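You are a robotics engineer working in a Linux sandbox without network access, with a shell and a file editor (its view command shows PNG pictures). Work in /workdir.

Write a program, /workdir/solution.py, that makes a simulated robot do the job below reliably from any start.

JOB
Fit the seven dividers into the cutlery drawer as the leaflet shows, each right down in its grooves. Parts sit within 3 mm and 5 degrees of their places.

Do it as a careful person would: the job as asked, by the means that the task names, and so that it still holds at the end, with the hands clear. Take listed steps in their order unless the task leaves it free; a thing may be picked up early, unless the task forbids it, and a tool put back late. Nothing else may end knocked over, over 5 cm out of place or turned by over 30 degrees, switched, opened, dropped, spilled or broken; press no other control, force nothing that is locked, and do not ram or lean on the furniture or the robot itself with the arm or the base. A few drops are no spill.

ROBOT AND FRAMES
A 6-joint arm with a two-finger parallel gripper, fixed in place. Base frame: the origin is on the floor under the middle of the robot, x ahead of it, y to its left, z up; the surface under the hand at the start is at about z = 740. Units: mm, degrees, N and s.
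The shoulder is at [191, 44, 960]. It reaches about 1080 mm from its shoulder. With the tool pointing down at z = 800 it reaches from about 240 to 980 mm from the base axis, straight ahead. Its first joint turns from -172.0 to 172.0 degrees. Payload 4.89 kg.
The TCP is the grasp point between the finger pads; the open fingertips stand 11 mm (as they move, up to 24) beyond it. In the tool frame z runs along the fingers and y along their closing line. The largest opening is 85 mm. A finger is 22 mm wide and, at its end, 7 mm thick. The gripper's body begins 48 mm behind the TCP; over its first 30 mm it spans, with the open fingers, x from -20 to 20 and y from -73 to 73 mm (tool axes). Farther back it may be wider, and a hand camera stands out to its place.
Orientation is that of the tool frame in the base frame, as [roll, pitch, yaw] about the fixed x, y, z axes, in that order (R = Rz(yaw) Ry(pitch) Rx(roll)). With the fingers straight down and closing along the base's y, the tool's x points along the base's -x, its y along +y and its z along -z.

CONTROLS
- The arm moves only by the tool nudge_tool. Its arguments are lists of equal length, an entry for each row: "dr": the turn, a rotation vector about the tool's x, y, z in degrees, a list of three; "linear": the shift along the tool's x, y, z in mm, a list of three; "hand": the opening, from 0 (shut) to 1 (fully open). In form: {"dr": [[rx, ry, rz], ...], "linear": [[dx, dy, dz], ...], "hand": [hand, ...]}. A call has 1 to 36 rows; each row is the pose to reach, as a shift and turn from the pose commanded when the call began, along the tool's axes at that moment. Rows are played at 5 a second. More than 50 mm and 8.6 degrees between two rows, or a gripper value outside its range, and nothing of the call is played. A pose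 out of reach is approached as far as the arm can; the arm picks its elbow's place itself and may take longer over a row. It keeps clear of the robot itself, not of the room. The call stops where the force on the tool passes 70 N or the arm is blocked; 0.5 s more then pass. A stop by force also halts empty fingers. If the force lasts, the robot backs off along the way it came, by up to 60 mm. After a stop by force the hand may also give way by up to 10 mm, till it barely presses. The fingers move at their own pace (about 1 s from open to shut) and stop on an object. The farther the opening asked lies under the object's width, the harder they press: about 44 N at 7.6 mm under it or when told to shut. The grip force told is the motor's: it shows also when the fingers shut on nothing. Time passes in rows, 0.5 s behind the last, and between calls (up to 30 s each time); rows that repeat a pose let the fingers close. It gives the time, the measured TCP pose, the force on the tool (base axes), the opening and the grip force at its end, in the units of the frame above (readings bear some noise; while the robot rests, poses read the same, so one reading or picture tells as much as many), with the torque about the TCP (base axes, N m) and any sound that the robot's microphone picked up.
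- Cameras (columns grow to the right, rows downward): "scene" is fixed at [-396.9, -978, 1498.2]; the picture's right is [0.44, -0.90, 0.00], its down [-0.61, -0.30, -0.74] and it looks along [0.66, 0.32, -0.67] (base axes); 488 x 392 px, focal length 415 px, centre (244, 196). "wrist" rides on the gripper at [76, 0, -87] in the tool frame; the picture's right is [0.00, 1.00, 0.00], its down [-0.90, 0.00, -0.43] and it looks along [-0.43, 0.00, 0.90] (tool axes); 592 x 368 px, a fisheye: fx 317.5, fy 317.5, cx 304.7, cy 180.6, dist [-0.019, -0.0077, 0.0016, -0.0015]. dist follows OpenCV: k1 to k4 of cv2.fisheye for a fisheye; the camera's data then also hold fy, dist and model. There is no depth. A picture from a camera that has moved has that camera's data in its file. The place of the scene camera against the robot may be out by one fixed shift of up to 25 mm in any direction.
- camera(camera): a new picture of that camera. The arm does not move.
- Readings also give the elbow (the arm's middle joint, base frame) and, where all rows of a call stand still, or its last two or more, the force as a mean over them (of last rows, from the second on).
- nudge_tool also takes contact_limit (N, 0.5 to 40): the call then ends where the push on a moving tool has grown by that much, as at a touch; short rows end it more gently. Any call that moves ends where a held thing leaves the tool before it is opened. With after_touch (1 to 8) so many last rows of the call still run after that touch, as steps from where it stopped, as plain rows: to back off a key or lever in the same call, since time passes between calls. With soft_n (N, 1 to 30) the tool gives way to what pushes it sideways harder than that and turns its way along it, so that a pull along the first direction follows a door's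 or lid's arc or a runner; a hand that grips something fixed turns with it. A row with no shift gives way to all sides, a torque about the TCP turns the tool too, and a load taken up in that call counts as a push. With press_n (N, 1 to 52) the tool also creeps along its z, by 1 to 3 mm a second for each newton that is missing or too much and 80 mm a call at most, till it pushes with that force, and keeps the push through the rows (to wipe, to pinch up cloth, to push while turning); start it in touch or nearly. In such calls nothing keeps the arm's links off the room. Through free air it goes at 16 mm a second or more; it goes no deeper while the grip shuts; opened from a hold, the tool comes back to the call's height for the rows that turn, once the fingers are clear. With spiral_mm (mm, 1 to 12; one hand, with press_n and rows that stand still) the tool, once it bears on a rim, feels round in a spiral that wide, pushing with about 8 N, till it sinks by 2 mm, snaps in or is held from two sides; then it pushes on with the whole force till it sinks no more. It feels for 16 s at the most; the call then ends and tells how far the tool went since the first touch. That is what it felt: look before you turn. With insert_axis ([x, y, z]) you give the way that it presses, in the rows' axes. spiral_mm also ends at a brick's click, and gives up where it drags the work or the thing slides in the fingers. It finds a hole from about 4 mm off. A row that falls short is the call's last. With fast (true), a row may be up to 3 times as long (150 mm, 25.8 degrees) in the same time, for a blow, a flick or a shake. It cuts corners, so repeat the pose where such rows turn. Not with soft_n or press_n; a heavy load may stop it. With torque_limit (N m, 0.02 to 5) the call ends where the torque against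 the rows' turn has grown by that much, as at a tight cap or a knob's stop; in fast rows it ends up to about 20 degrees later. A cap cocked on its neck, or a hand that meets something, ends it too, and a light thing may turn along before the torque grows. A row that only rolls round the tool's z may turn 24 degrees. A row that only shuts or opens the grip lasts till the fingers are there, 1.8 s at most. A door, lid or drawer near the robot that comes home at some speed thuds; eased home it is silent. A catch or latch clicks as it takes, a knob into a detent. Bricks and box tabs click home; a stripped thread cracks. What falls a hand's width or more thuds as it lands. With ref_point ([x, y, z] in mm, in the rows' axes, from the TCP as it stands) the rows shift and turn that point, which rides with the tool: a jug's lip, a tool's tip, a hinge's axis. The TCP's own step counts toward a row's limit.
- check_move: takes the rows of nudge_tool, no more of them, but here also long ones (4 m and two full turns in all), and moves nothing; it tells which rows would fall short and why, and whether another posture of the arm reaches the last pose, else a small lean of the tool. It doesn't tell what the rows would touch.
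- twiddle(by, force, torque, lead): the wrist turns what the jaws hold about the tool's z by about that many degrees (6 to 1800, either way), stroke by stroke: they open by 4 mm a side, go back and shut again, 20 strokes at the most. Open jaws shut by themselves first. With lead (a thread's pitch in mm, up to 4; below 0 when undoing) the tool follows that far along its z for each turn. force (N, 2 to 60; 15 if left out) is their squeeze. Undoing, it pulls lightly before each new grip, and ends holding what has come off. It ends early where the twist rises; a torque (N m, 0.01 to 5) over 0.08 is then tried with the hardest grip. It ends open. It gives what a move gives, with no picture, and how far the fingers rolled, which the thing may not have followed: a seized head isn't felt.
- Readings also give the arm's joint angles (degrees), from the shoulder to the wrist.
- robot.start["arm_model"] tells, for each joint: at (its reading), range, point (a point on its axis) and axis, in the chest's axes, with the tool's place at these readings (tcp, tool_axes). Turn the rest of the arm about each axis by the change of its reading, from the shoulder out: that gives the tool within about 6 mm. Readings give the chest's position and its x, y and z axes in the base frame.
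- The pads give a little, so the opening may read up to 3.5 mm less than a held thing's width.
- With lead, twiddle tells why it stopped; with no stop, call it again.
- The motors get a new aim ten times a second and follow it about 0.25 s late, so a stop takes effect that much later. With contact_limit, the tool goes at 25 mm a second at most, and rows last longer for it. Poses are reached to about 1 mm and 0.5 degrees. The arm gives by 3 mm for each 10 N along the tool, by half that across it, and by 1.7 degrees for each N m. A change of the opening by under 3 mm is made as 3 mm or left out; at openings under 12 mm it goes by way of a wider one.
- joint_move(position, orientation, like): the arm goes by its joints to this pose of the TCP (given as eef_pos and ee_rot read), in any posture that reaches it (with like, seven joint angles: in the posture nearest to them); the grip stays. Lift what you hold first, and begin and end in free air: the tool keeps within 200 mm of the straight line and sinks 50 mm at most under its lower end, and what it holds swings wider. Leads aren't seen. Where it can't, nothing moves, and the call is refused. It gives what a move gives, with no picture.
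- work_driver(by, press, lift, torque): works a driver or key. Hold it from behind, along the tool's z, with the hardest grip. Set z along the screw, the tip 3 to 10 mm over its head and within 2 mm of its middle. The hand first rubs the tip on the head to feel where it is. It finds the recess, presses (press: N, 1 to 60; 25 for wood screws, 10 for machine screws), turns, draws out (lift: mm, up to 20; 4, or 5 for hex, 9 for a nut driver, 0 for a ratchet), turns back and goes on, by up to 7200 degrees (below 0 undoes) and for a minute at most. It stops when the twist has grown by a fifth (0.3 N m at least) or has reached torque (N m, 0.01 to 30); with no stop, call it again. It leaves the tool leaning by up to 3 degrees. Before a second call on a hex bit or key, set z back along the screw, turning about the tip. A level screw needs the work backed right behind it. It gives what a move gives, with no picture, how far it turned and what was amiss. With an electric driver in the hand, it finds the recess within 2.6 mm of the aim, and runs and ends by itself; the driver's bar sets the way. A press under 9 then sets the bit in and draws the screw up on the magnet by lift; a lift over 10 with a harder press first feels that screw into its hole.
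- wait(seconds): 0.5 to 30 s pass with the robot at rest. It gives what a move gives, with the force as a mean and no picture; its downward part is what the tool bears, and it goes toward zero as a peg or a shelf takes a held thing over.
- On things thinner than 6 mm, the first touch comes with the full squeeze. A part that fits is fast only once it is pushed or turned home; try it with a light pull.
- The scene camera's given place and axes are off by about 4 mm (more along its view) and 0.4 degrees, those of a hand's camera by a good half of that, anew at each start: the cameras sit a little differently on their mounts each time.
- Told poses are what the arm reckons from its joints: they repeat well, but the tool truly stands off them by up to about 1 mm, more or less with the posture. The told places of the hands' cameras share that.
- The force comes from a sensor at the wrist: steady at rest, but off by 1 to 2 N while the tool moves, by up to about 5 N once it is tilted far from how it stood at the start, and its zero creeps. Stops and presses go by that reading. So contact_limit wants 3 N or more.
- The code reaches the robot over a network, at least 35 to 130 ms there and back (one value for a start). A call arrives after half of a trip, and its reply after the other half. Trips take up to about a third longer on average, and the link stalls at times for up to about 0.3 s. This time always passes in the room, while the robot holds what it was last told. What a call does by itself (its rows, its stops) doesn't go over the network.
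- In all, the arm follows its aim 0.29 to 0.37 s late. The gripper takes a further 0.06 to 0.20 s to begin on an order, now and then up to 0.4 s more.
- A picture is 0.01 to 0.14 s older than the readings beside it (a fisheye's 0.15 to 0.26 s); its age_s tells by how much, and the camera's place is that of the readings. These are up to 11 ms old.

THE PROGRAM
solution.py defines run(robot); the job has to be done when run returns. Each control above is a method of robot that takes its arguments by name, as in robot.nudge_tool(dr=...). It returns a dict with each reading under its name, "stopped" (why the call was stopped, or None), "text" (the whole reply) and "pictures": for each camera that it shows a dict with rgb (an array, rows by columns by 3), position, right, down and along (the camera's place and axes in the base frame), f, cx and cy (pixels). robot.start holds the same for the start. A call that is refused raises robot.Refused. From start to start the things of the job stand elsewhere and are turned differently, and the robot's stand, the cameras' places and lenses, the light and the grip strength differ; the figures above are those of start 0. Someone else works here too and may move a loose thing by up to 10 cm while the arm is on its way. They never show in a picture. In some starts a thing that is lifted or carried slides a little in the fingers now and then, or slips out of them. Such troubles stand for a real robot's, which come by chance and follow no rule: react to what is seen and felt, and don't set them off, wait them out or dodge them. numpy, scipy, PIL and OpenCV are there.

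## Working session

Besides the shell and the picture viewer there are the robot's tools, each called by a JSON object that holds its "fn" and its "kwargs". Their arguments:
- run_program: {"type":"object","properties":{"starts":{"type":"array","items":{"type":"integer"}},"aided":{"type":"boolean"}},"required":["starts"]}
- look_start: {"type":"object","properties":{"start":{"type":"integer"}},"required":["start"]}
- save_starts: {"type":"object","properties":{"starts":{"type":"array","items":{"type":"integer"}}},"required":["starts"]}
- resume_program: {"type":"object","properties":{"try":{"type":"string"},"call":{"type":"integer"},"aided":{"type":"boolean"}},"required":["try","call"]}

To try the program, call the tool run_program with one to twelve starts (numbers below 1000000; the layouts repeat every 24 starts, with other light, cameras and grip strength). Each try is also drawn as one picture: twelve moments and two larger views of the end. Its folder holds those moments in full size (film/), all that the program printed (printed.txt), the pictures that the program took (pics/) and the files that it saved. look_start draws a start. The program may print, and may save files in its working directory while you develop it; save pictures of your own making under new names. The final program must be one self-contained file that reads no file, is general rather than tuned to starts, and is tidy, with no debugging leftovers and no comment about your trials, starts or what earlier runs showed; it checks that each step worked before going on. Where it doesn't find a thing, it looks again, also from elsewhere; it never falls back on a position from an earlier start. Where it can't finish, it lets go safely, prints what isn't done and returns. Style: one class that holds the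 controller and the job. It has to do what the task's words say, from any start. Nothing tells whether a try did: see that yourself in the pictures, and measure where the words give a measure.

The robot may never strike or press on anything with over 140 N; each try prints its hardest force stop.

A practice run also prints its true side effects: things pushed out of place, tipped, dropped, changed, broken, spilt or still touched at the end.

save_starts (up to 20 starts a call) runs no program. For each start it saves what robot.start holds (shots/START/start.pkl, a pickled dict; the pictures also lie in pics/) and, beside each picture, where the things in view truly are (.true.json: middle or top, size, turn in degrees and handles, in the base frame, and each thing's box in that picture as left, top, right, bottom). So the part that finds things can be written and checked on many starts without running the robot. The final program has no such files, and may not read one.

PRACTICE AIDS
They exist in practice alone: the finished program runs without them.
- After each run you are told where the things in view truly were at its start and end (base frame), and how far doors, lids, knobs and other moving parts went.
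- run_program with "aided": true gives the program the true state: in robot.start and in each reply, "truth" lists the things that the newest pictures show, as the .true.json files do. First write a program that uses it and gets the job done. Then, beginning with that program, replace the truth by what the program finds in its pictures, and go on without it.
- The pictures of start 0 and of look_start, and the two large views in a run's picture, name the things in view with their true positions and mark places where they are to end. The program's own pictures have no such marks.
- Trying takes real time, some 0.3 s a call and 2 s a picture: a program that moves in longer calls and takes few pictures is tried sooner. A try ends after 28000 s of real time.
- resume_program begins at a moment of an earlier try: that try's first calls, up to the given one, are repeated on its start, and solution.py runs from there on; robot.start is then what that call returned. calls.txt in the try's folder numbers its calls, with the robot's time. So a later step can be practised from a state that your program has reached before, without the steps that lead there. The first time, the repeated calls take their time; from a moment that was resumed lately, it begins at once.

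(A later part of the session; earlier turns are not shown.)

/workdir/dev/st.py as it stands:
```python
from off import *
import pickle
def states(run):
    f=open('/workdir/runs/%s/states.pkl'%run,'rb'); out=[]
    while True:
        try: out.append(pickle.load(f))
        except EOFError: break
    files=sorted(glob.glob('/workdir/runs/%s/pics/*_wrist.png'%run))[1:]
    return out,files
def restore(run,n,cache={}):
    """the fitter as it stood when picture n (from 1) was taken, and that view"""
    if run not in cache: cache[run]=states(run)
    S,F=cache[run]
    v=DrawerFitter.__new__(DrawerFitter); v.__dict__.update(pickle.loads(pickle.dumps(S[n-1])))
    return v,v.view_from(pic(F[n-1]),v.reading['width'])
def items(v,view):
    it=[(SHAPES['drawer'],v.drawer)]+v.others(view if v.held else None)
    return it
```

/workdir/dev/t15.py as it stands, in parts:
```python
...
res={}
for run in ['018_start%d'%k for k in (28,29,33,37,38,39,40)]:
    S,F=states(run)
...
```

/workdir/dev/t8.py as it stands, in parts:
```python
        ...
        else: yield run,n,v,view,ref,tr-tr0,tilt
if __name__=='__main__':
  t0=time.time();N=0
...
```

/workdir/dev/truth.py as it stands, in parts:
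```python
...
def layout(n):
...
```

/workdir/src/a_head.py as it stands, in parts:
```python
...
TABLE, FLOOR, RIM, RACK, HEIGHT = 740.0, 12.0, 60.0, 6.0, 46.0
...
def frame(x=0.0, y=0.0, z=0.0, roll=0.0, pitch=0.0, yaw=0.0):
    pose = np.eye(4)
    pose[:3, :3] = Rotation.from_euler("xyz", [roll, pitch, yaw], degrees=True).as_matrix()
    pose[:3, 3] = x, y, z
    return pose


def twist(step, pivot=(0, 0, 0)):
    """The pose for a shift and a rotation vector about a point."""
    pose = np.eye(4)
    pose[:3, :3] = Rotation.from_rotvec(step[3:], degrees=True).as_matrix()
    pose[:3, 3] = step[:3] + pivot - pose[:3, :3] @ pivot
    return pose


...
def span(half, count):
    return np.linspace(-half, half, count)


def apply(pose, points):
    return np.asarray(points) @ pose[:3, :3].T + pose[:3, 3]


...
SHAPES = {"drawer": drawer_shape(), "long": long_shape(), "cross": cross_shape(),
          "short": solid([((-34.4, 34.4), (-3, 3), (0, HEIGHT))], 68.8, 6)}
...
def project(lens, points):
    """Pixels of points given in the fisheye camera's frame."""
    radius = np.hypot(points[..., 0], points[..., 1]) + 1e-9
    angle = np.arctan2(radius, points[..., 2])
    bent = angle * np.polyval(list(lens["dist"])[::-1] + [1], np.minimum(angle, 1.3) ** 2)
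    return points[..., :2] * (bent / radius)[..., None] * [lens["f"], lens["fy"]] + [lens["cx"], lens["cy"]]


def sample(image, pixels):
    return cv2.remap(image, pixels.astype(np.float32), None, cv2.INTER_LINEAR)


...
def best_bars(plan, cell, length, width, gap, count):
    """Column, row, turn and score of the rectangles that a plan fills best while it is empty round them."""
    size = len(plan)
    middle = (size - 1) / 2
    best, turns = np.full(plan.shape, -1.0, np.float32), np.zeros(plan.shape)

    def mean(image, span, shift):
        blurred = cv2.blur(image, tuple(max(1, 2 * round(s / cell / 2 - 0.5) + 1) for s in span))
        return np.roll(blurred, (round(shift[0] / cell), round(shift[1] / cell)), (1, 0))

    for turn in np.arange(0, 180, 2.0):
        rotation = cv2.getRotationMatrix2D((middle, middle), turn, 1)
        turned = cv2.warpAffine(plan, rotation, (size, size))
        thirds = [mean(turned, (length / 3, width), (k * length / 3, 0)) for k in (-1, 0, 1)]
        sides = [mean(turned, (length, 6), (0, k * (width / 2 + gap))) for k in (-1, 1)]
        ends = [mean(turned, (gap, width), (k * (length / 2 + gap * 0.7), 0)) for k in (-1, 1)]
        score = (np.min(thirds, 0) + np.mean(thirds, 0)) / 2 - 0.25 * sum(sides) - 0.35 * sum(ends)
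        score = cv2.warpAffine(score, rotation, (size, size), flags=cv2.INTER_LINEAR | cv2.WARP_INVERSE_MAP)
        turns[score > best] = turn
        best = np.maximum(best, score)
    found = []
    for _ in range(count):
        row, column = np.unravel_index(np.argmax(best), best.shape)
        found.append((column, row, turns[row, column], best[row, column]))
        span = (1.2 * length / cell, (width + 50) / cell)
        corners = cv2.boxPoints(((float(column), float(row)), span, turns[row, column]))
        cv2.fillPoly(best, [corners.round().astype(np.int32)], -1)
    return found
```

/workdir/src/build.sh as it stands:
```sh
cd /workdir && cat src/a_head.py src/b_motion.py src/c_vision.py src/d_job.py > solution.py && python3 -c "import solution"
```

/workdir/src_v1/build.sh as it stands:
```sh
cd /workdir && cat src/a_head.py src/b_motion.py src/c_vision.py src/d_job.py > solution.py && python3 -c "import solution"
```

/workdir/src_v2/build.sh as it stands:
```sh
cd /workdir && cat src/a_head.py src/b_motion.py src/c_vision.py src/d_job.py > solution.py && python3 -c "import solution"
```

{"fn": "run_program", "kwargs": {"starts": [113,114,115,116,117,118,119,120,121,122,123,124]}}

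```text
start 113: the program ran to its end; ended at 529 s after 294 calls; force stops 0; side effects: none; picture: runs/020_start113/film.png
truly, at the start (base frame, mm): cutlery drawer middle [305.0, -544.0, 787.0], turned -130.0 degrees; long divider middle [139.0, -797.0, 769.0], turned -39.0 degrees; long divider middle [109.0, -834.0, 769.0], turned -39.0 degrees; cross divider middle [22.0, -909.0, 769.0], turned -126.0 degrees; short divider middle [468.0, -202.0, 769.0], turned -124.0 degrees; short divider middle [559.0, -265.0, 769.0], turned -124.0 degrees; short divider middle [437.0, -247.0, 769.0], turned -124.0 degrees; short divider middle [528.0, -309.0, 769.0], turned -124.0 degrees; divider rack middle [498.0, -256.0, 749.0], turned -124.0 degrees
truly, at the end (base frame, mm): cutlery drawer middle [305.0, -544.0, 787.0], turned -130.0 degrees; long divider middle [316.0, -588.0, 775.0], turned -130.0 degrees; long divider middle [260.0, -541.0, 775.0], turned -130.0 degrees; cross divider middle [243.0, -618.0, 775.0], turned -130.0 degrees; short divider middle [351.0, -604.0, 775.0], turned -130.0 degrees; short divider middle [315.0, -418.0, 775.0], turned -130.0 degrees; short divider middle [428.0, -512.0, 775.0], turned -130.0 degrees; short divider middle [333.0, -511.0, 775.0], turned -130.0 degrees; divider rack middle [125.0, -815.0, 749.0], turned -129.0 degrees; leaflet middle [534.0, -870.0, 873.0], turned -135.0 degrees

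start 114: the program ran to its end; ended at 613 s after 333 calls; force stops 0; side effects: none; picture: runs/020_start114/film.png
truly, at the start (base frame, mm): cutlery drawer middle [327.0, -580.0, 787.0], turned 66.0 degrees; long divider middle [131.0, -814.0, 769.0], turned -42.0 degrees; long divider middle [99.0, -849.0, 769.0], turned -42.0 degrees; cross divider middle [-26.0, -842.0, 769.0], turned -129.0 degrees; short divider middle [537.0, -288.0, 769.0], turned -124.0 degrees; short divider middle [629.0, -349.0, 769.0], turned -124.0 degrees; short divider middle [507.0, -333.0, 769.0], turned -124.0 degrees; short divider middle [599.0, -394.0, 769.0], turned -124.0 degrees; divider rack middle [568.0, -341.0, 749.0], turned -124.0 degrees
truly, at the end (base frame, mm): cutlery drawer middle [327.0, -580.0, 787.0], turned 66.0 degrees; long divider middle [304.0, -541.0, 775.0], turned 66.0 degrees; long divider middle [371.0, -571.0, 775.0], turned 66.0 degrees; cross divider middle [366.0, -493.0, 775.0], turned -114.0 degrees; short divider middle [218.0, -646.0, 775.0], turned -114.0 degrees; short divider middle [310.0, -621.0, 775.0], turned -114.0 degrees; short divider middle [267.0, -536.0, 775.0], turned -114.0 degrees; short divider middle [352.0, -706.0, 775.0], turned -114.0 degrees; leaflet middle [580.0, -865.0, 873.0], turned -140.0 degrees; divider rack middle [568.0, -341.0, 749.0], turned -123.0 degrees; divider rack middle [115.0, -832.0, 749.0], turned -132.0 degrees

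start 115: the program ran to its end; ended at 515 s after 290 calls; force stops 0; side effects: none; picture: runs/020_start115/film.png
truly, at the start (base frame, mm): cutlery drawer middle [620.0, -347.0, 787.0], turned -92.0 degrees; long divider middle [574.0, -630.0, 769.0], turned 4.0 degrees; long divider middle [577.0, -677.0, 769.0], turned 4.0 degrees; cross divider middle [564.0, -761.0, 769.0], turned -84.0 degrees; short divider middle [548.0, 56.0, 769.0], turned -79.0 degrees; short divider middle [656.0, 77.0, 769.0], turned -79.0 degrees; short divider middle [559.0, 3.0, 769.0], turned -79.0 degrees; short divider middle [667.0, 24.0, 769.0], turned -79.0 degrees; divider rack middle [607.0, 40.0, 749.0], turned -79.0 degrees
truly, at the end (base frame, mm): cutlery drawer middle [620.0, -347.0, 787.0], turned -92.0 degrees; long divider middle [656.0, -375.0, 775.0], turned -92.0 degrees; long divider middle [582.0, -372.0, 775.0], turned -92.0 degrees; cross divider middle [616.0, -443.0, 775.0], turned -92.0 degrees; short divider middle [697.0, -246.0, 775.0], turned -92.0 degrees; short divider middle [621.0, -304.0, 775.0], turned -92.0 degrees; short divider middle [693.0, -366.0, 775.0], turned -91.0 degrees; short divider middle [550.0, -241.0, 775.0], turned -92.0 degrees; leaflet middle [956.0, -300.0, 873.0], turned -104.0 degrees; divider rack middle [576.0, -653.0, 749.0], turned -86.0 degrees

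start 116: the program ran to its end; ended at 519 s after 289 calls; force stops 0; side effects: none; picture: runs/020_start116/film.png
truly, at the start (base frame, mm): cutlery drawer middle [346.0, -594.0, 787.0], turned -136.0 degrees; long divider middle [135.0, -807.0, 769.0], turned -42.0 degrees; long divider middle [103.0, -843.0, 769.0], turned -42.0 degrees; cross divider middle [-11.0, -875.0, 769.0], turned -158.0 degrees; short divider middle [513.0, -272.0, 769.0], turned -124.0 degrees; short divider middle [605.0, -333.0, 769.0], turned -124.0 degrees; short divider middle [483.0, -317.0, 769.0], turned -124.0 degrees; short divider middle [575.0, -378.0, 769.0], turned -124.0 degrees; divider rack middle [544.0, -325.0, 749.0], turned -124.0 degrees
truly, at the end (base frame, mm): cutlery drawer middle [346.0, -594.0, 787.0], turned -136.0 degrees; long divider middle [353.0, -639.0, 775.0], turned -136.0 degrees; long divider middle [302.0, -585.0, 775.0], turned -136.0 degrees; cross divider middle [277.0, -660.0, 775.0], turned -136.0 degrees; short divider middle [386.0, -658.0, 775.0], turned -136.0 degrees; short divider middle [370.0, -469.0, 775.0], turned -137.0 degrees; short divider middle [472.0, -575.0, 775.0], turned -136.0 degrees; short divider middle [378.0, -563.0, 775.0], turned -137.0 degrees; leaflet middle [591.0, -847.0, 873.0], turned -142.0 degrees; divider rack middle [119.0, -825.0, 749.0], turned -132.0 degrees

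start 117: the program ran to its end; ended at 529 s after 291 calls; force stops 0; side effects: none; picture: runs/020_start117/film.png
truly, at the start (base frame, mm): cutlery drawer middle [359.0, -536.0, 787.0], turned -143.0 degrees; long divider middle [196.0, -798.0, 769.0], turned -49.0 degrees; long divider middle [160.0, -829.0, 769.0], turned -49.0 degrees; cross divider middle [-2.0, -843.0, 769.0], turned -118.0 degrees; short divider middle [615.0, -225.0, 769.0], turned -144.0 degrees; short divider middle [679.0, -314.0, 769.0], turned -144.0 degrees; short divider middle [571.0, -257.0, 769.0], turned -144.0 degrees; short divider middle [636.0, -346.0, 769.0], turned -144.0 degrees
truly, at the end (base frame, mm): cutlery drawer middle [359.0, -536.0, 787.0], turned -143.0 degrees; long divider middle [360.0, -581.0, 775.0], turned -143.0 degrees; long divider middle [316.0, -522.0, 775.0], turned -143.0 degrees; cross divider middle [282.0, -593.0, 775.0], turned -143.0 degrees; short divider middle [390.0, -604.0, 775.0], turned -143.0 degrees; short divider middle [399.0, -415.0, 775.0], turned -143.0 degrees; short divider middle [486.0, -533.0, 775.0], turned -144.0 degrees; short divider middle [395.0, -510.0, 775.0], turned -143.0 degrees; leaflet middle [632.0, -779.0, 873.0], turned -146.0 degrees; divider rack middle [178.0, -814.0, 749.0], turned -139.0 degrees

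start 118: the program ran to its end; ended at 539 s after 291 calls; force stops 0; side effects: none; picture: runs/020_start118/film.png
truly, at the start (base frame, mm): cutlery drawer middle [312.0, -658.0, 787.0], turned -133.0 degrees; long divider middle [122.0, -884.0, 769.0], turned -45.0 degrees; long divider middle [88.0, -918.0, 769.0], turned -45.0 degrees; cross divider middle [-41.0, -929.0, 769.0], turned -143.0 degrees; short divider middle [522.0, -308.0, 769.0], turned -156.0 degrees; short divider middle [567.0, -408.0, 769.0], turned -156.0 degrees; short divider middle [472.0, -330.0, 769.0], turned -156.0 degrees; short divider middle [517.0, -430.0, 769.0], turned -156.0 degrees; divider rack middle [520.0, -369.0, 749.0], turned -156.0 degrees
truly, at the end (base frame, mm): cutlery drawer middle [312.0, -658.0, 787.0], turned -133.0 degrees; long divider middle [321.0, -702.0, 775.0], turned -133.0 degrees; long divider middle [267.0, -652.0, 775.0], turned -133.0 degrees; cross divider middle [246.0, -728.0, 775.0], turned -134.0 degrees; short divider middle [354.0, -721.0, 775.0], turned -133.0 degrees; short divider middle [330.0, -532.0, 775.0], turned -134.0 degrees; short divider middle [437.0, -633.0, 775.0], turned -133.0 degrees; short divider middle [342.0, -627.0, 775.0], turned -134.0 degrees; leaflet middle [544.0, -861.0, 873.0], turned -147.0 degrees; divider rack middle [105.0, -901.0, 749.0], turned -135.0 degrees

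start 119: the program ran to its end; ended at 549 s after 290 calls; force stops 0; side effects: none; picture: runs/020_start119/film.png
truly, at the start (base frame, mm): cutlery drawer middle [278.0, -510.0, 787.0], turned -132.0 degrees; long divider middle [109.0, -753.0, 769.0], turned -53.0 degrees; long divider middle [71.0, -782.0, 769.0], turned -53.0 degrees; cross divider middle [-98.0, -816.0, 769.0], turned -118.0 degrees; short divider middle [551.0, -227.0, 769.0], turned -163.0 degrees; short divider middle [584.0, -332.0, 769.0], turned -163.0 degrees; short divider middle [499.0, -243.0, 769.0], turned -163.0 degrees; short divider middle [532.0, -348.0, 769.0], turned -163.0 degrees; leaflet middle [529.0, -754.0, 873.0], turned -129.0 degrees
truly, at the end (base frame, mm): cutlery drawer middle [278.0, -510.0, 787.0], turned -132.0 degrees; long divider middle [288.0, -553.0, 775.0], turned -132.0 degrees; long divider middle [234.0, -504.0, 775.0], turned -132.0 degrees; cross divider middle [214.0, -580.0, 775.0], turned -132.0 degrees; short divider middle [322.0, -571.0, 775.0], turned -132.0 degrees; short divider middle [293.0, -384.0, 775.0], turned -132.0 degrees; short divider middle [403.0, -482.0, 775.0], turned -132.0 degrees; short divider middle [308.0, -477.0, 775.0], turned -132.0 degrees; leaflet middle [529.0, -754.0, 873.0], turned -129.0 degrees; divider rack middle [91.0, -767.0, 749.0], turned -143.0 degrees

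start 120: the program ran to its end; ended at 847 s after 395 calls; force stops 0; side effects: none; picture: runs/020_start120/film.png
truly, at the start (base frame, mm): cutlery drawer middle [372.0, -602.0, 787.0], turned -131.0 degrees; long divider middle [167.0, -813.0, 769.0], turned -46.0 degrees; long divider middle [132.0, -846.0, 769.0], turned -46.0 degrees; cross divider middle [57.0, -966.0, 769.0], turned -168.0 degrees; short divider middle [551.0, -285.0, 769.0], turned -115.0 degrees; short divider middle [650.0, -331.0, 769.0], turned -115.0 degrees; short divider middle [528.0, -333.0, 769.0], turned -115.0 degrees; short divider middle [627.0, -380.0, 769.0], turned -115.0 degrees; divider rack middle [589.0, -332.0, 749.0], turned -115.0 degrees
truly, at the end (base frame, mm): cutlery drawer middle [372.0, -602.0, 787.0], turned -131.0 degrees; long divider middle [383.0, -645.0, 775.0], turned -131.0 degrees; long divider middle [327.0, -598.0, 775.0], turned -131.0 degrees; cross divider middle [116.0, -910.0, 747.0], turned -136.0 degrees; short divider middle [496.0, -572.0, 775.0], turned -132.0 degrees; short divider middle [417.0, -662.0, 775.0], turned -132.0 degrees; short divider middle [255.0, -626.0, 793.0], turned -132.0 degrees; short divider middle [385.0, -476.0, 775.0], turned -131.0 degrees; leaflet middle [567.0, -831.0, 873.0], turned -125.0 degrees; divider rack middle [150.0, -829.0, 749.0], turned -136.0 degrees

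start 121: the program ran to its end; ended at 515 s after 289 calls; force stops 0; side effects: none; picture: runs/020_start121/film.png
truly, at the start (base frame, mm): cutlery drawer middle [254.0, -661.0, 787.0], turned -131.0 degrees; long divider middle [72.0, -890.0, 769.0], turned -45.0 degrees; long divider middle [38.0, -924.0, 769.0], turned -45.0 degrees; cross divider middle [-58.0, -984.0, 769.0], turned -167.0 degrees; short divider middle [542.0, -385.0, 769.0], turned -153.0 degrees; short divider middle [593.0, -483.0, 769.0], turned -153.0 degrees; short divider middle [494.0, -410.0, 769.0], turned -153.0 degrees; short divider middle [545.0, -508.0, 769.0], turned -153.0 degrees; divider rack middle [544.0, -447.0, 749.0], turned -153.0 degrees
truly, at the end (base frame, mm): cutlery drawer middle [254.0, -661.0, 787.0], turned -131.0 degrees; long divider middle [264.0, -705.0, 775.0], turned -131.0 degrees; long divider middle [209.0, -657.0, 775.0], turned -131.0 degrees; cross divider middle [190.0, -733.0, 775.0], turned -131.0 degrees; short divider middle [299.0, -722.0, 775.0], turned -131.0 degrees; short divider middle [267.0, -535.0, 775.0], turned -132.0 degrees; short divider middle [378.0, -632.0, 775.0], turned -131.0 degrees; short divider middle [283.0, -629.0, 775.0], turned -131.0 degrees; leaflet middle [470.0, -909.0, 873.0], turned -144.0 degrees; divider rack middle [55.0, -907.0, 749.0], turned -135.0 degrees

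start 122: the program ran to its end; ended at 553 s after 296 calls; force stops 0; side effects: none; picture: runs/020_start122/film.png
truly, at the start (base frame, mm): cutlery drawer middle [344.0, -536.0, 787.0], turned -143.0 degrees; long divider middle [142.0, -743.0, 769.0], turned -43.0 degrees; long divider middle [109.0, -779.0, 769.0], turned -43.0 degrees; cross divider middle [-27.0, -785.0, 769.0], turned -130.0 degrees; short divider middle [537.0, -191.0, 769.0], turned -140.0 degrees; short divider middle [608.0, -275.0, 769.0], turned -140.0 degrees; short divider middle [496.0, -226.0, 769.0], turned -140.0 degrees; short divider middle [567.0, -310.0, 769.0], turned -140.0 degrees; divider rack middle [125.0, -761.0, 749.0], turned -133.0 degrees
truly, at the end (base frame, mm): cutlery drawer middle [344.0, -536.0, 787.0], turned -143.0 degrees; long divider middle [344.0, -581.0, 775.0], turned -143.0 degrees; long divider middle [300.0, -522.0, 775.0], turned -143.0 degrees; cross divider middle [266.0, -592.0, 775.0], turned -143.0 degrees; short divider middle [374.0, -604.0, 775.0], turned -143.0 degrees; short divider middle [383.0, -414.0, 775.0], turned -144.0 degrees; short divider middle [471.0, -532.0, 775.0], turned -143.0 degrees; short divider middle [378.0, -509.0, 775.0], turned -143.0 degrees; divider rack middle [126.0, -761.0, 749.0], turned -133.0 degrees; leaflet middle [600.0, -830.0, 873.0], turned -124.0 degrees

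start 123: the program ran to its end; ended at 555 s after 298 calls; force stops 0; side effects: none; picture: runs/020_start123/film.png
truly, at the start (base frame, mm): cutlery drawer middle [405.0, -665.0, 787.0], turned -125.0 degrees; long divider middle [208.0, -890.0, 769.0], turned -43.0 degrees; long divider middle [176.0, -925.0, 769.0], turned -43.0 degrees; cross divider middle [-7.0, -905.0, 769.0], turned -139.0 degrees; short divider middle [630.0, -289.0, 769.0], turned -171.0 degrees; short divider middle [648.0, -398.0, 769.0], turned -171.0 degrees; short divider middle [577.0, -298.0, 769.0], turned -171.0 degrees; short divider middle [595.0, -406.0, 769.0], turned -171.0 degrees; divider rack middle [-7.0, -905.0, 749.0], turned -139.0 degrees; divider rack middle [192.0, -908.0, 749.0], turned -133.0 degrees
truly, at the end (base frame, mm): cutlery drawer middle [405.0, -665.0, 787.0], turned -125.0 degrees; long divider middle [420.0, -708.0, 775.0], turned -125.0 degrees; long divider middle [359.0, -667.0, 775.0], turned -125.0 degrees; cross divider middle [350.0, -744.0, 775.0], turned -125.0 degrees; short divider middle [456.0, -721.0, 775.0], turned -125.0 degrees; short divider middle [404.0, -539.0, 775.0], turned -125.0 degrees; short divider middle [524.0, -622.0, 775.0], turned -124.0 degrees; short divider middle [430.0, -630.0, 775.0], turned -125.0 degrees; leaflet middle [675.0, -898.0, 873.0], turned -138.0 degrees; divider rack middle [192.0, -908.0, 749.0], turned -133.0 degrees

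start 124: the program ran to its end; ended at 546 s after 296 calls; force stops 0; side effects: none; picture: runs/020_start124/film.png
truly, at the start (base frame, mm): cutlery drawer middle [247.0, -558.0, 787.0], turned 43.0 degrees; long divider middle [74.0, -823.0, 769.0], turned -49.0 degrees; long divider middle [38.0, -855.0, 769.0], turned -49.0 degrees; cross divider middle [-62.0, -869.0, 769.0], turned -134.0 degrees; short divider middle [435.0, -209.0, 769.0], turned -154.0 degrees; short divider middle [483.0, -308.0, 769.0], turned -154.0 degrees; short divider middle [387.0, -233.0, 769.0], turned -154.0 degrees; short divider middle [434.0, -332.0, 769.0], turned -154.0 degrees; divider rack middle [56.0, -839.0, 749.0], turned -139.0 degrees
truly, at the end (base frame, mm): cutlery drawer middle [247.0, -558.0, 787.0], turned 43.0 degrees; long divider middle [241.0, -513.0, 775.0], turned 43.0 degrees; long divider middle [291.0, -566.0, 775.0], turned 43.0 degrees; cross divider middle [316.0, -491.0, 775.0], turned -137.0 degrees; short divider middle [208.0, -493.0, 775.0], turned -136.0 degrees; short divider middle [222.0, -682.0, 775.0], turned -137.0 degrees; short divider middle [121.0, -576.0, 775.0], turned -136.0 degrees; short divider middle [215.0, -588.0, 775.0], turned -137.0 degrees; leaflet middle [532.0, -818.0, 873.0], turned -138.0 degrees; divider rack middle [56.0, -839.0, 749.0], turned -139.0 degrees; divider rack middle [435.0, -271.0, 749.0], turned -154.0 degrees
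```

```bash
cd /workdir
python3 dev/sum.py 020; grep -v "^     \|  off\|  pic" runs/020_start120/log.txt | sed -n '30,75p' | cut -c1-260; cat runs/020_start120/printed.txt
```

```text
113: cal0.90 |L |L sh(1.7 -0.2) |C w38 |S |S w45 |S w43 |S w45 w38
114: cal0.87 |L |L held@22(0.82 0.74 x-0.3 z-4.4 p-0.6) |C <STOP stopped in row 6: the held thing left the tool; the com> <FAILED True False> cal0.90 chk@42 [0.29 0.64] [-0.1 0.4 -0.5 -0.1 0.5 -0.4] |S w43 |S held@57(0.73 0.92 x-0.3 z-4.6 p-0.0) s5.0 |S held@63(0.76 0.92 x0.4 z-3.6 p-0.4) |S
115: cal0.83 |L held@16(0.68 0.77 x-0.2 z-7.0 p-0.5) w45 |L w41 |C |S held@34(0.77 0.92 x-0.0 z-4.7 p0.9) |S |S held@45(0.71 0.31 x0.6 z-0.0 p0.0) |S held@52(0.39 0.62 x-0.0 z-20.1 p0.8) w43
116: cal0.85 |L |L w43 |C |S held@33(0.64 0.38 x-1.1 z0.0 p0.0) |S w45 |S w43 |S
117: cal0.90 |L w45 |L w45 |C |S w45 |S w45 |S held@45(0.68 0.38 x-0.0 z-0.0 p-0.0) |S
118: cal0.88 |L w45 |L w45 |C chk@31 [0.91 0.89] [-1.1 0.3 0.2 -1.1 0.2 2.1] |S |S |S |S w45 w43
119: cal0.92 |L held@16(0.3 0.65 x-0.3 z-13.9 p-1.0) held@16(0.46 0.4 x0.8 z-9.8 p6.0) held@17(0.78 0.52 x-0.6 z-8.5 p-1.0) s-3.5 sh(-2.1 -0.5) |L w45 w43 |C |S w45 s3.7 |S w45 |S held@45(0.84 0.77 x-1.5 z-0.1 p-0.1) held@47(0.95 0.92 x0.1 z-5.0 p-0.4) |S
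120: cal0.86 |L w45 |L w45 w43 |C held@28(0.78 0.89 x0.0 z-10.4 p0.8) held@29(0.59 0.78 x0.1 z-15.7 p-0.1) s-3.3 |S held@34(0.84 0.38 x-0.3 z-0.4 p0.4) |S w45 |S w43+ w41 w20+ w14++ <INSERT FAILED> held@48(0.89 0.92 x-0.1 z-1.4 p4.0) w43 w41++ w38++ w14++ s14.3 sh(3.8 -2.0) <INSERT FAILED> held@50(0.81 0.69 x0.0 z4.9 p6.4) w51 w49+ w47++ w45+ w43+ w41++ w38++ w32++ w26++ w23++ <INSERT FAILED> <FAILED True True> <PUT BACK> <STOP None , -0.02] | width: 5.9 | grasp_force: 36.5 | joint > <STOP None , -0.03] | width: 32.0 | grasp_force: 0.1 | joint > off@51 off@54 off@55 off@57 cal0.87 chk@66 [0.56 0.88] [-0.1 0.3 1.9 -0.1 0.5 2. ] |S held@68(0.65 0.31 x-0.8 z-0.0 p-0.0)
121: cal0.92 |L |L w45 chk@25 [0.96 0.81] [-0.1 -0. 0.3 -0.1 -0.1 1.8] |C |S |S |S w43 |S
122: cal0.88 |L w45 w43 |L w45 |C w45 chk@31 [0.87 0. ] [-1.4 -0.1 0.4 -1.4 0.2 1.8] |S |S w45 |S w43 |S w45
123: cal0.90 |L w45 |L w43 |C w45 |S held@33(0.79 0.77 x1.6 z0.0 p0.0) w45 |S held@39(0.74 0.85 x1.7 z0.0 p0.0) w45 |S held@45(0.84 0.92 x1.6 z0.1 p0.0) w43 |S w45
124: cal0.89 |L held@16(0.78 0.76 x0.1 z-12.4 p-0.8) |L held@22(0.68 0.79 x-0.3 z-6.4 p-0.9) |C |S w45 |S w45 w43 |S w45 w43 |S held@51(0.73 0.67 x-1.4 z-0.1 p-0.0) w45 w43
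  measure long [0.82 0.79]
  held 0.77 0.75 [-0.58  0.53 -0.05 -0.   -0.02  0.07] 10.1
  held 0.72 0.65 [ 0.3  -0.18 -0.1  -0.    0.03  0.05] 10.1
  measure drawer [0.91]
  drawer moved [-0.22  0.09  0.25 -0.01  0.   -0.03]
  held 0.68 0.8 [-0.03 -0.08  0.16  0.    0.08 -0.08] 10.1
  measure drawer [0.89]
  drawer moved [ 0.32  0.07 -0.1  -0.    0.    0.04]
  seated 0.2 [-0.7  1.7  8.2] [ 0.2 -0.6  0. ]
  check [0.81 0.78] [ 0.7 -0.2 -0.2  0.7 -0.7 -0.3]
===== cross 70.0 0 220.6
  measure cross [0.79]
  held 0.53 0.56 [-0.61  0.07  0.    0.   -0.    0.1 ] 5.9
  held 0.78 0.89 [  0.03   0.18 -10.37   0.     0.85   0.11] 5.9
  measure drawer [0.91]
  drawer moved [-0.13 -0.21  0.12 -0.01  0.    0.01]
  held 0.59 0.78 [  0.09  -0.36 -15.73   0.    -0.07   0.04] 5.9
  measure drawer [0.86]
  drawer moved [-0.45 -0.26 -0.06  0.    0.    0.03]
  seated -3.3 [-0.6  1.2  6.4] [0. 0. 0.]
  check [0.58 0.89] [-0.7  0.1 -1.4 -0.7  0.  -0.4]
===== short -130 73.6 293.2
  measure short [0.92]
  held 0.83 0.54 [-0.62  0.15 -0.07  0.   -0.03  0.  ] 5.9
  held 0.84 0.38 [-0.3  -0.68 -0.37 -0.    0.43 -0.06] 5.9
  measure drawer [0.89]
  drawer moved [-0.05  0.4  -0.13 -0.   -0.    0.01]
  held 0.66 0.77 [ 0.36  0.   -0.13 -0.   -0.49  0.03] 5.9
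  measure drawer [0.8]
  drawer moved [-0.14  0.12 -0.06  0.    0.   -0.05]
  seated -0.0 [-0.7  1.   7.2] [-0.1  0.3  0. ]
  check [0.85 0.94] [-0.5 -0.5  0.9 -0.5 -0.4  1.4]
===== short -10 73.6 358.4
  measure short [0.61]
  held 0.78 0.77 [-0.63 -0.48 -0.06  0.   -0.03  0.02] 5.9
  held 0.79 0.62 [ 0.04 -0.03 -0.09  0.    0.38  0.11] 5.9
  measure drawer [0.9]
  drawer moved [-0.16 -0.1  -0.03  0.    0.    0.03]
  held 0.84 0.85 [ 0.1   0.02 -0.17 -0.   -0.07 -0.1 ] 5.9
  measure drawer [0.9]
  drawer moved [ 0.17  0.19 -0.01 -0.   -0.   -0.04]
  seated -0.0 [-1.3  0.8  6.7] [-0.3  0.2  0. ]
  check [0.89 0.53] [-0.1 -0.4  1.5 -0.1 -0.6  1.3]
===== short -70 0 428.8
  measure short [0.74]
  held 0.92 0.85 [ 0.09 -0.61 -0.01  0.   -0.02  0.01] 5.9
```

View /workdir/runs/020_start120/film.png

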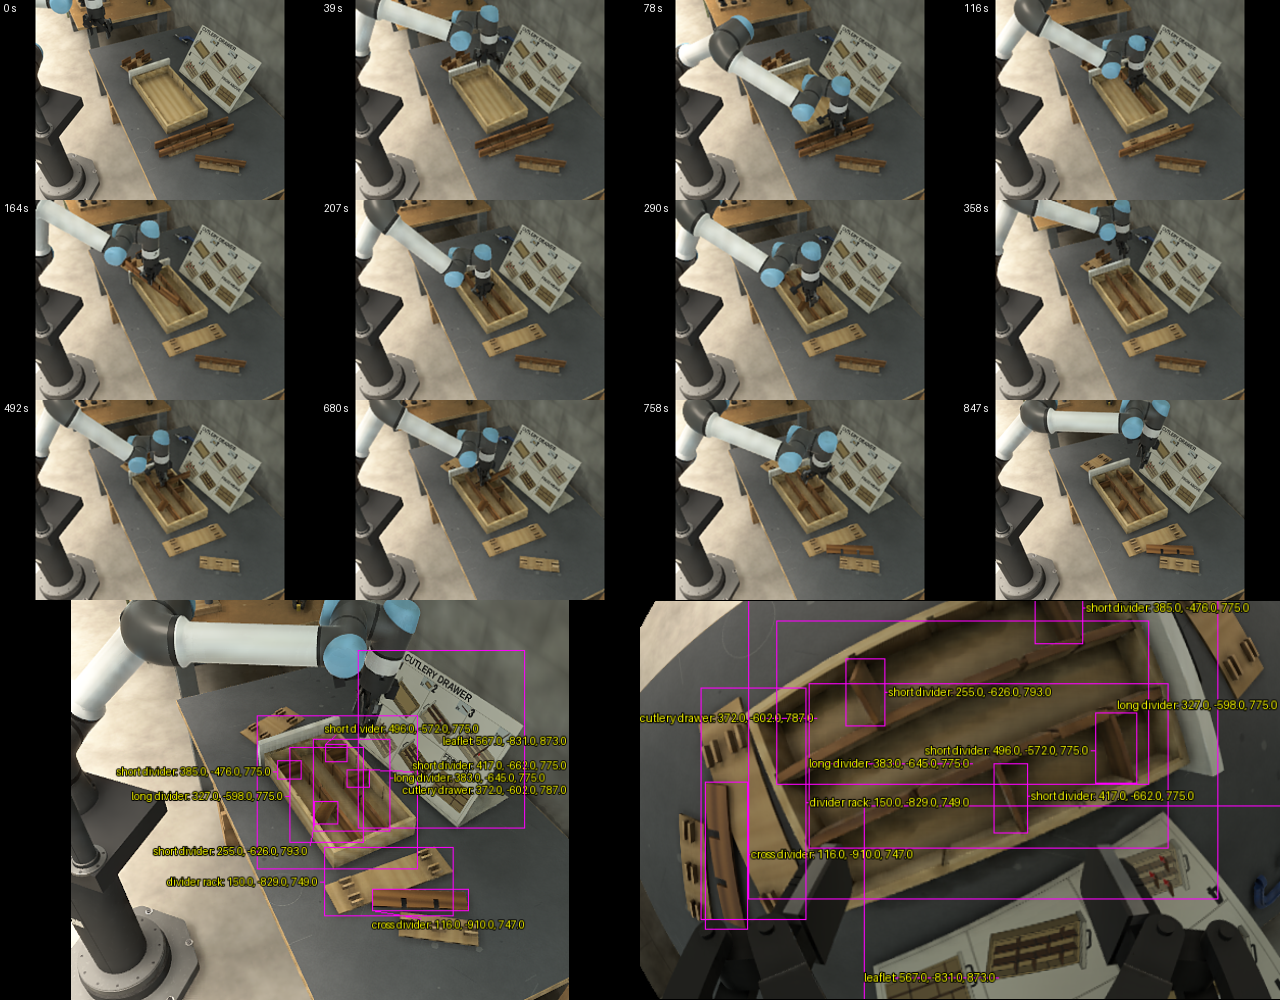

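```bash
cd /workdir; grep -v "^     \|  off\|  pic" runs/020_start120/log.txt | sed -n '1,19p' | cut -c1-200; grep -h "candidate cross\|candidate long" runs/020_*/log.txt | awk '{printf "%s %s | ", $2,$3}'; cd dev; cat > t16.py <<'E'
from st import *
run=sys.argv[1]
v,_=restore(run,14); views=[restore(run,k)[1] for k in range(1,8)]
plan,g=v.plan(views,np.array([300,-620,0.]),520,2,(24,36,48),'short')
cv2.imwrite('/tmp/a.png',np.hstack([cv2.cvtColor((plan*255).astype(np.uint8),cv2.COLOR_GRAY2BGR)[::-1][:520],cv2.resize(views[4].lens['rgb'][:,:,::-1],(836,520))]))
E
python3 t16.py 020_start120
```

```text
  measure drawer [0.61 0.67]
  candidate drawer 0.86 [ 352. -618.] -131
calibrated [ 1.08  1.23  4.11 -0.21  0.2   0.03] [ 354.9 -621.   740. ] [0.87 0.89 0.86 0.87 0.9  0.93]
  measure long [0.74 0.84]
  candidate long 0.74 [ 133. -846.] -46
  measure long [0.75 0.84]
  candidate long 0.73 [ 167. -812.] -46
  measure cross [0.58]
  candidate cross 0.52 [ 560. -348.] 155
  measure short [0.74]
  candidate short 0.77 [ 551. -284.] 155
  measure short [0.8]
  candidate short 0.72 [ 650. -331.] 155
  measure short [0.65]
  candidate short 0.52 [  45. -894.] 107
  measure short [0.62]
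  candidate short 0.43 [ 729. -899.] 140
===== long 0 36.67 56.1
  measure long [0.84 0.71]
long 0.83 | long 0.79 | cross 0.85 | long 0.77 | long 0.72 | cross 0.81 | cross 0.75 | long 0.79 | long 0.74 | cross 0.83 | long 0.73 | long 0.72 | cross 0.69 | long 0.82 | long 0.77 | cross 0.87 | long 0.82 | long 0.81 | cross 0.82 | long 0.77 | long 0.75 | cross 0.89 | long 0.74 | long 0.73 | cross 0.52 | long 0.82 | long 0.75 | cross 0.85 | long 0.81 | long 0.77 | cross 0.79 | long 0.81 | long 0.78 | cross 0.84 | long 0.77 | long 0.7 | cross 0.88 | 
```

View /tmp/a.png

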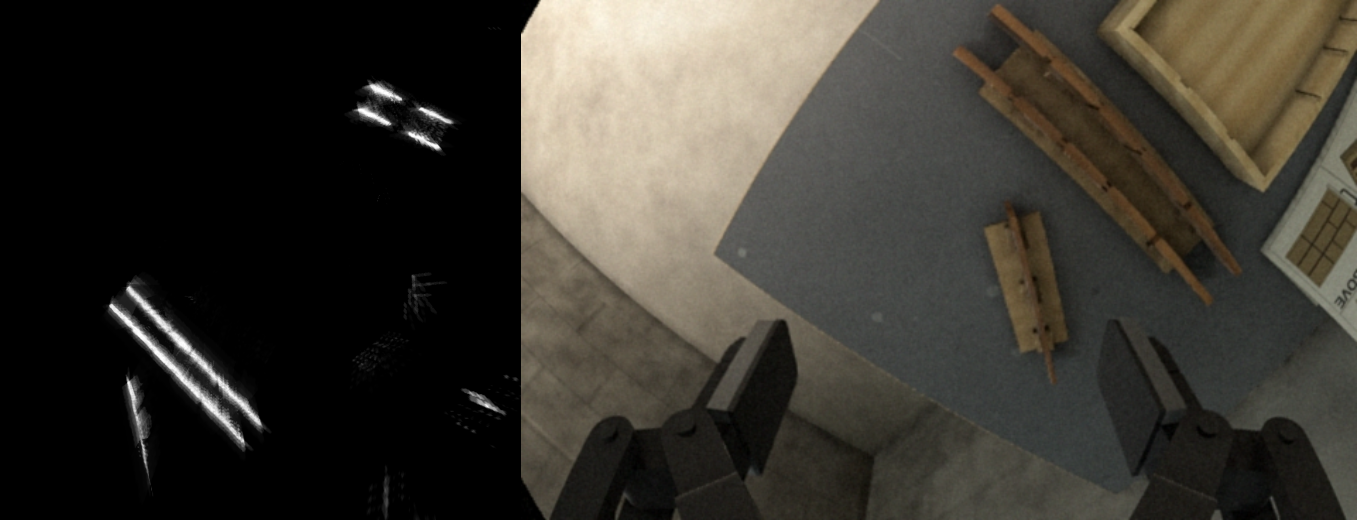

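```bash
cd /workdir/dev && cat > t17.py <<'E'
# plan variants: margins between true and false bars
from st import *
import pickle,os
RUNS=['017_start%d'%k for k in range(28,36)]+['018_start%d'%k for k in range(36,41)]+['020_start%d'%k for k in range(113,125)]
def load(run):
    v,_=restore(run,14); views=[restore(run,k)[1] for k in range(1,14)]
    if run=='018_start36': v.mount_error=twist(np.array([2.2,1.7,6.3,.1,.1,-.1]))
    floor=apply(v.drawer,list(product(span(100,9),span(40,9),[FLOOR])))[None]
    v.wood=np.median([sample(w.tint,project(w.lens,apply(inv(w.told),floor)))[...,0] for w in views[9:11]])
    return v,views
def plan(v,views,middle,half,cell,heights,power,dil,lo,wd):
    steps=np.arange(-half,half+cell,cell,dtype=float)
    ground=np.dstack(np.broadcast_arrays(middle[0]+steps,middle[1]+steps[:,None],TABLE))
    total=weights=0
    for view in views:
        camera=view.told@v.mount_error
        colour=np.clip((view.tint[...,0]-v.wood-lo)/wd,0,1).astype(np.float32)
        if dil: colour=cv2.dilate(colour,np.ones((dil,dil)))
        clear=np.ones_like(colour)
        for box in view.fingers:
            cv2.fillConvexPoly(clear,cv2.convexHull(project(view.lens,apply(inv(camera)@view.tool,list(product(*box)))).astype(np.int32)),0)
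        pixels=[project(view.lens,apply(inv(camera),ground+[0,0,z])) for z in heights]
        sight=camera[:3,3]-ground
        weight=np.min([sample(clear,p) for p in pixels],0)*(sight[...,2]/norm(sight,axis=2))**power
        total=total+weight*np.mean([sample(colour,p) for p in pixels],0); weights=weights+weight
    return (total/(weights+1e-3)).astype(np.float32),ground
if __name__=='__main__':
  V=[(6,0,.1,.07),(3,0,.1,.07),(3,3,.1,.07),(2,0,.1,.07),(3,0,.07,.07)]
  R={k:[] for k in V}
  for run in RUNS:
    v,views=load(run); T=layout(int(run.split('start')[1]))
    mid=np.mean([t[1] for t in T if t[0] in('cross','drawer')]+[np.mean([t[1] for t in T if t[0]=='short'],0)],0)
    for var in V:
        P,g=plan(v,views[:7],mid,600,3,(24,36,48),*var)
        for t in T:
            if t[0] in('drawer','long'):
                sh=SHAPES[t[0]]; P[(abs(apply(inv(frame(*t[1],0,yaw=t[2])),g)[...,:2])<[sh.length/2+35,sh.thickness/2+20]).all(2)]=0
        row=[]
        for kind,cnt in(('cross',3),('short',7)):
            tr=[];fa=[0]
            for c,r,turn,sc in best_bars(P,3,SHAPES[kind].length,6,16,cnt):
                (tr if any(t[0]==kind and norm(t[1]-g[r,c,:2])<15 for t in T) else fa).append(sc)
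            row+=[min(tr) if len(tr)==(1 if kind=='cross' else 4) else 0,max(fa)]
        R[var].append(row)
  for var,r in R.items():
    r=np.array(r); print(var,'cross true',np.sort(r[:,0])[:3],'false',np.sort(r[:,1])[-2:],'| short true',np.sort(r[:,2])[:3],'false',np.sort(r[:,3])[-2:],'margins',np.sort(r[:,0]-r[:,1])[:2],np.sort(r[:,2]-r[:,3])[:2])
E
time python3 t17.py
```

```text
(6, 0, 0.1, 0.07) cross true [0.   0.65 0.68] false [0.54 0.56] | short true [0.51 0.54 0.54] false [0.65 0.65] margins [-0.52  0.17] [-0.04  0.  ]
(3, 0, 0.1, 0.07) cross true [0.   0.65 0.69] false [0.54 0.55] | short true [0.53 0.55 0.56] false [0.6  0.61] margins [-0.53  0.15] [-0.01  0.05]
(3, 3, 0.1, 0.07) cross true [0.   0.71 0.72] false [0.61 0.63] | short true [0.63 0.64 0.65] false [0.62 0.63] margins [-0.61  0.08] [0.06 0.08]
(2, 0, 0.1, 0.07) cross true [0.   0.65 0.69] false [0.54 0.54] | short true [0.53 0.55 0.57] false [0.58 0.6 ] margins [-0.53  0.15] [0.   0.06]
(3, 0, 0.07, 0.07) cross true [0.   0.72 0.74] false [0.59 0.6 ] | short true [0.61 0.63 0.69] false [0.61 0.63] margins [-0.59  0.14] [0.1  0.11]
real	1m43.626s
user	1m58.619s
sys	0m6.978s
```

```bash
cd /workdir/dev && cat > t18.py <<'E'
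from t17 import *
v,views=load('020_start120'); print(v.wood)
p=frame(57,-966,746,yaw=-78); out=[]
for w in views:
    u=project(w.lens,apply(inv(w.told@v.mount_error)@p,[0,0,23]))
    if not(0<u[0]<592 and 0<u[1]<368): continue
    M=np.array([[1.5,0,120-1.5*u[0]],[0,1.5,140-1.5*u[1]]])
    a=cv2.warpAffine(w.lens['rgb'][:,:,::-1].copy(),M,(240,280))
    b=cv2.warpAffine((np.clip((w.tint[...,0]-v.wood)/.3,0,1)*255).astype(np.uint8),M,(240,280))
    out.append(np.vstack([a,cv2.cvtColor(b,cv2.COLOR_GRAY2BGR)]))
cv2.imwrite('/tmp/a.png',np.hstack(out))
E
python3 t18.py
```

```text
0.14591345
```

View /tmp/a.png

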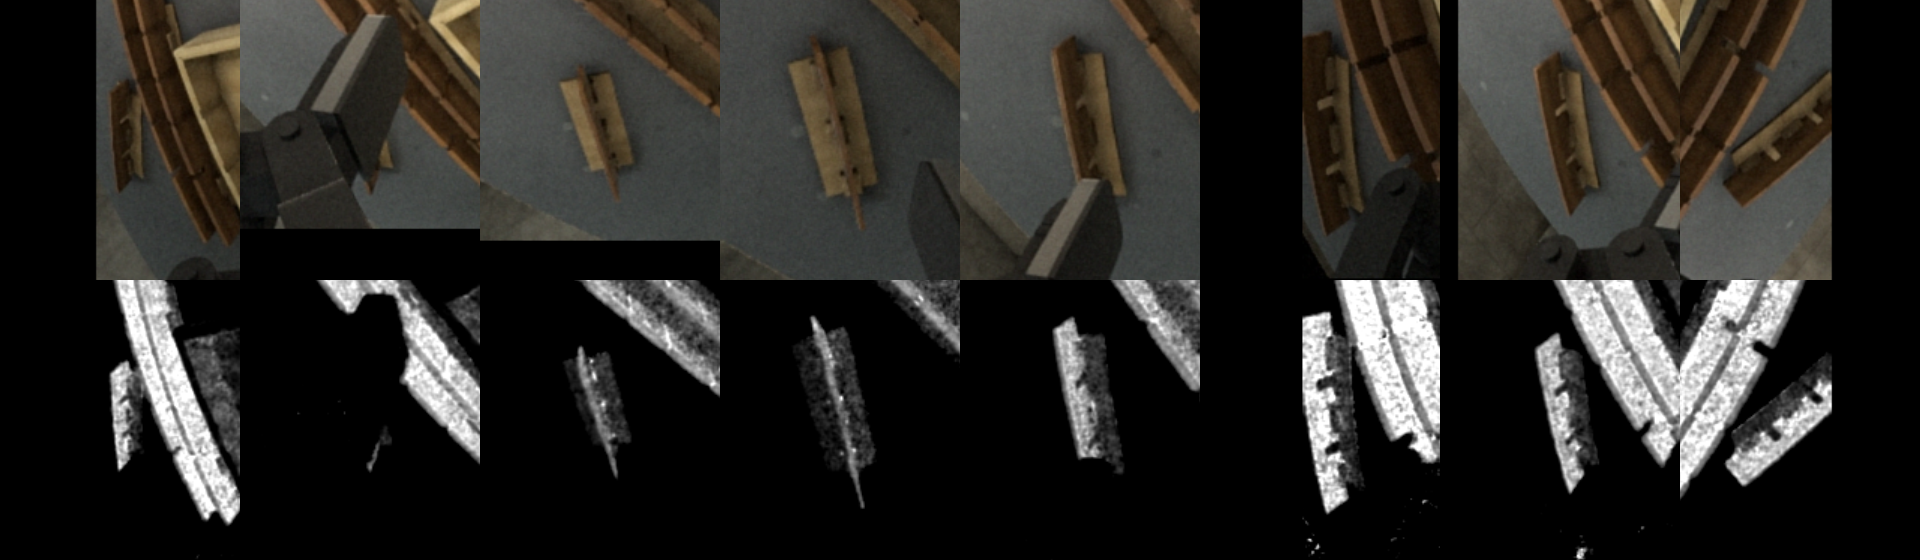

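```bash
cd /workdir/dev && python3 - <<'E'
s=open('t17.py').read()
s=s.replace("power,dil,lo,wd):","power,dil,lo,wd,nv,dr):").replace("for view in views:\n        camera","for view in views[:nv]:\n        camera")
s=s.replace("        pixels=[project","        if dr: cv2.fillConvexPoly(clear,cv2.convexHull(project(view.lens,apply(inv(camera)@v.drawer,SHAPES['drawer'].points)).astype(np.int32)),0)\n        pixels=[project")
s=s.replace("V=[(6,0,.1,.07),(3,0,.1,.07),(3,3,.1,.07),(2,0,.1,.07),(3,0,.07,.07)]","V=[(1,0,.07,.07,7,1),(1,0,.07,.07,13,1),(1,0,.09,.07,13,1),(2,0,.08,.07,13,1),(2,0,.08,.07,13,0)]").replace("views[:7],mid","views,mid")
s=s.replace("(('cross',3),","(('cross',4),")
open('t17.py','w').write(s)
E
time python3 t17.py
```

```text
(1, 0, 0.07, 0.07, 7, 1) cross true [0.57 0.71 0.72] false [0.58 0.59] | short true [0.59 0.63 0.65] false [0.57 0.6 ] margins [-0.01  0.14] [0.11 0.14]
(1, 0, 0.07, 0.07, 13, 1) cross true [0.53 0.66 0.67] false [0.47 0.49] | short true [0.57 0.6  0.62] false [0.55 0.58] margins [0.05 0.2 ] [0.05 0.15]
(1, 0, 0.09, 0.07, 13, 1) cross true [0.47 0.64 0.66] false [0.46 0.46] | short true [0.58 0.6  0.6 ] false [0.54 0.57] margins [0.01 0.2 ] [0.08 0.12]
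(2, 0, 0.08, 0.07, 13, 1) cross true [0.5  0.66 0.68] false [0.48 0.48] | short true [0.59 0.63 0.63] false [0.56 0.6 ] margins [0.02 0.2 ] [0.07 0.13]
(2, 0, 0.08, 0.07, 13, 0) cross true [0.5  0.66 0.68] false [0.48 0.48] | short true [0.59 0.62 0.63] false [0.56 0.6 ] margins [0.02 0.2 ] [0.07 0.13]
real	2m13.925s
user	2m32.296s
sys	0m8.615s
```

```bash
cd /workdir && python3 - <<'E'
p='src/a_head.py'; s=open(p).read()
i=s.index('    def mean(image, span, shift):'); j=s.index('        score = cv2.warpAffine(score')
s=s[:i]+'''    def means(image, size, shifts):
        blurred = cv2.blur(image, tuple(max(1, 2 * round(side / cell / 2 - 0.5) + 1) for side in size))
        return [np.roll(blurred, np.round(np.array(shift) / cell).astype(int), (1, 0)) for shift in shifts]

    for turn in np.arange(0, 180, 2.0):
        rotation = cv2.getRotationMatrix2D((middle, middle), turn, 1)
        turned = cv2.warpAffine(plan, rotation, (size, size))
        pieces = means(turned, (23, width), [(x, 0) for x in span(length / 2 - 12, round(length / 23))])
        sides = means(turned, (length, 6), [(0, y) for y in span(width / 2 + gap, 2)])
        ends = means(turned, (gap, width), [(x, 0) for x in span(length / 2 + 0.8 * gap, 2)])
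        score = (np.min(pieces, 0) + np.mean(pieces, 0)) / 2 - 0.25 * sum(sides) - 0.6 * np.max(ends, 0)
'''+s[j:]
s=s.replace("        span = (1.2 * length / cell, (width + 50) / cell)\n        corners = cv2.boxPoints(((float(column), float(row)), span,","        extent = (1.2 * length / cell, (width + 50) / cell)\n        corners = cv2.boxPoints(((float(column), float(row)), extent,")
open(p,'w').write(s)
E
sh src/build.sh; cd dev; sed -i 's/^  V=.*/  V=[(2,0,.08,.07,7,0),(2,0,.08,.07,13,0),(3,0,.07,.07,13,0),(1,0,.07,.07,13,0),(2,0,.06,.06,13,0)]/' t17.py; time python3 t17.py
```

```text
(2, 0, 0.08, 0.07, 7, 0) cross true [0.44 0.63 0.65] false [0.36 0.37] | short true [0.7  0.72 0.73] false [0.57 0.63] margins [0.08 0.31] [0.14 0.18]
(2, 0, 0.08, 0.07, 13, 0) cross true [0.4  0.59 0.61] false [0.27 0.28] | short true [0.65 0.65 0.69] false [0.55 0.55] margins [0.12 0.35] [0.17 0.17]
(3, 0, 0.07, 0.07, 13, 0) cross true [0.42 0.61 0.63] false [0.31 0.31] | short true [0.63 0.65 0.67] false [0.58 0.58] margins [0.1  0.34] [0.15 0.15]
(1, 0, 0.07, 0.07, 13, 0) cross true [0.44 0.59 0.61] false [0.27 0.29] | short true [0.61 0.63 0.64] false [0.53 0.54] margins [0.15 0.35] [0.15 0.16]
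(2, 0, 0.06, 0.06, 13, 0) cross true [0.46 0.62 0.63] false [0.31 0.33] | short true [0.53 0.53 0.58] false [0.55 0.56] margins [0.13 0.34] [0.09 0.1 ]
real	2m5.079s
user	2m22.665s
sys	0m7.942s
```

```bash
cd /workdir/dev && cat > t19.py <<'E'
from t17 import *
ims=[]
for run in RUNS:
    v,views=load(run); T=layout(int(run.split('start')[1]))
    mid=np.mean([t[1] for t in T if t[0] in('cross','drawer')]+[np.mean([t[1] for t in T if t[0]=='short'],0)],0)
    P,g=plan(v,views,mid,660,3,(24,36,48),2,0,.08,.07,13,0); P0=P.copy()
    for t in T:
        sh=SHAPES[t[0]]; P[(abs(apply(inv(frame(*t[1],0,yaw=t[2])),g)[...,:2])<[sh.length/2+35,sh.thickness/2+20]).all(2)]=0
    o=run[-3:]
    for kind in('long','cross','short'):
        c,r,turn,sc=best_bars(P,3,SHAPES[kind].length,6,16,1)[0]
        if sc>.2: o+=' %s %.2f %s'%(kind,sc,apply(inv(v.drawer),g[r,c])[:2].round())
    if len(o)>3: print(o)
    if run[-3:] in('120','115','t39'): ims.append((P0[::-1]*255).astype(np.uint8))
cv2.imwrite('/tmp/a.png',np.hstack(ims))
E
python3 t19.py
```

```text
t28 short 0.40 [-147. -636.]
t29 short 0.30 [-379.   59.]
t30 short 0.24 [241. 146.]
t31 short 0.42 [-338.   52.]
t32 cross 0.20 [365.  84.] short 0.34 [-94. 485.]
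t33 cross 0.28 [ 374. -170.] short 0.51 [ 26. 484.]
t34 short 0.51 [  66. -509.]
t35 cross 0.24 [356. -44.] short 0.50 [-125.  624.]
t36 short 0.37 [  28. -545.]
t37 short 0.41 [-94. 561.]
t38 short 0.33 [-392.  -18.]
t39 short 0.27 [-364.   41.]
t40 short 0.32 [-358.    9.]
113 cross 0.21 [409.  10.] short 0.38 [ 60. 684.]
114 short 0.52 [-190. -561.]
115 short 0.22 [ 373. -116.]
116 short 0.50 [-107.  555.]
117 short 0.50 [-243.  521.]
118 cross 0.25 [386. -72.] short 0.45 [-111.  515.]
119 cross 0.21 [426. -75.] short 0.38 [-339.   91.]
120 cross 0.23 [246.  48.] short 0.33 [-384.   30.]
121 short 0.54 [285. 606.]
122 short 0.59 [-164.  558.]
123 short 0.43 [-33. 600.]
124 short 0.29 [-153. -639.]
```

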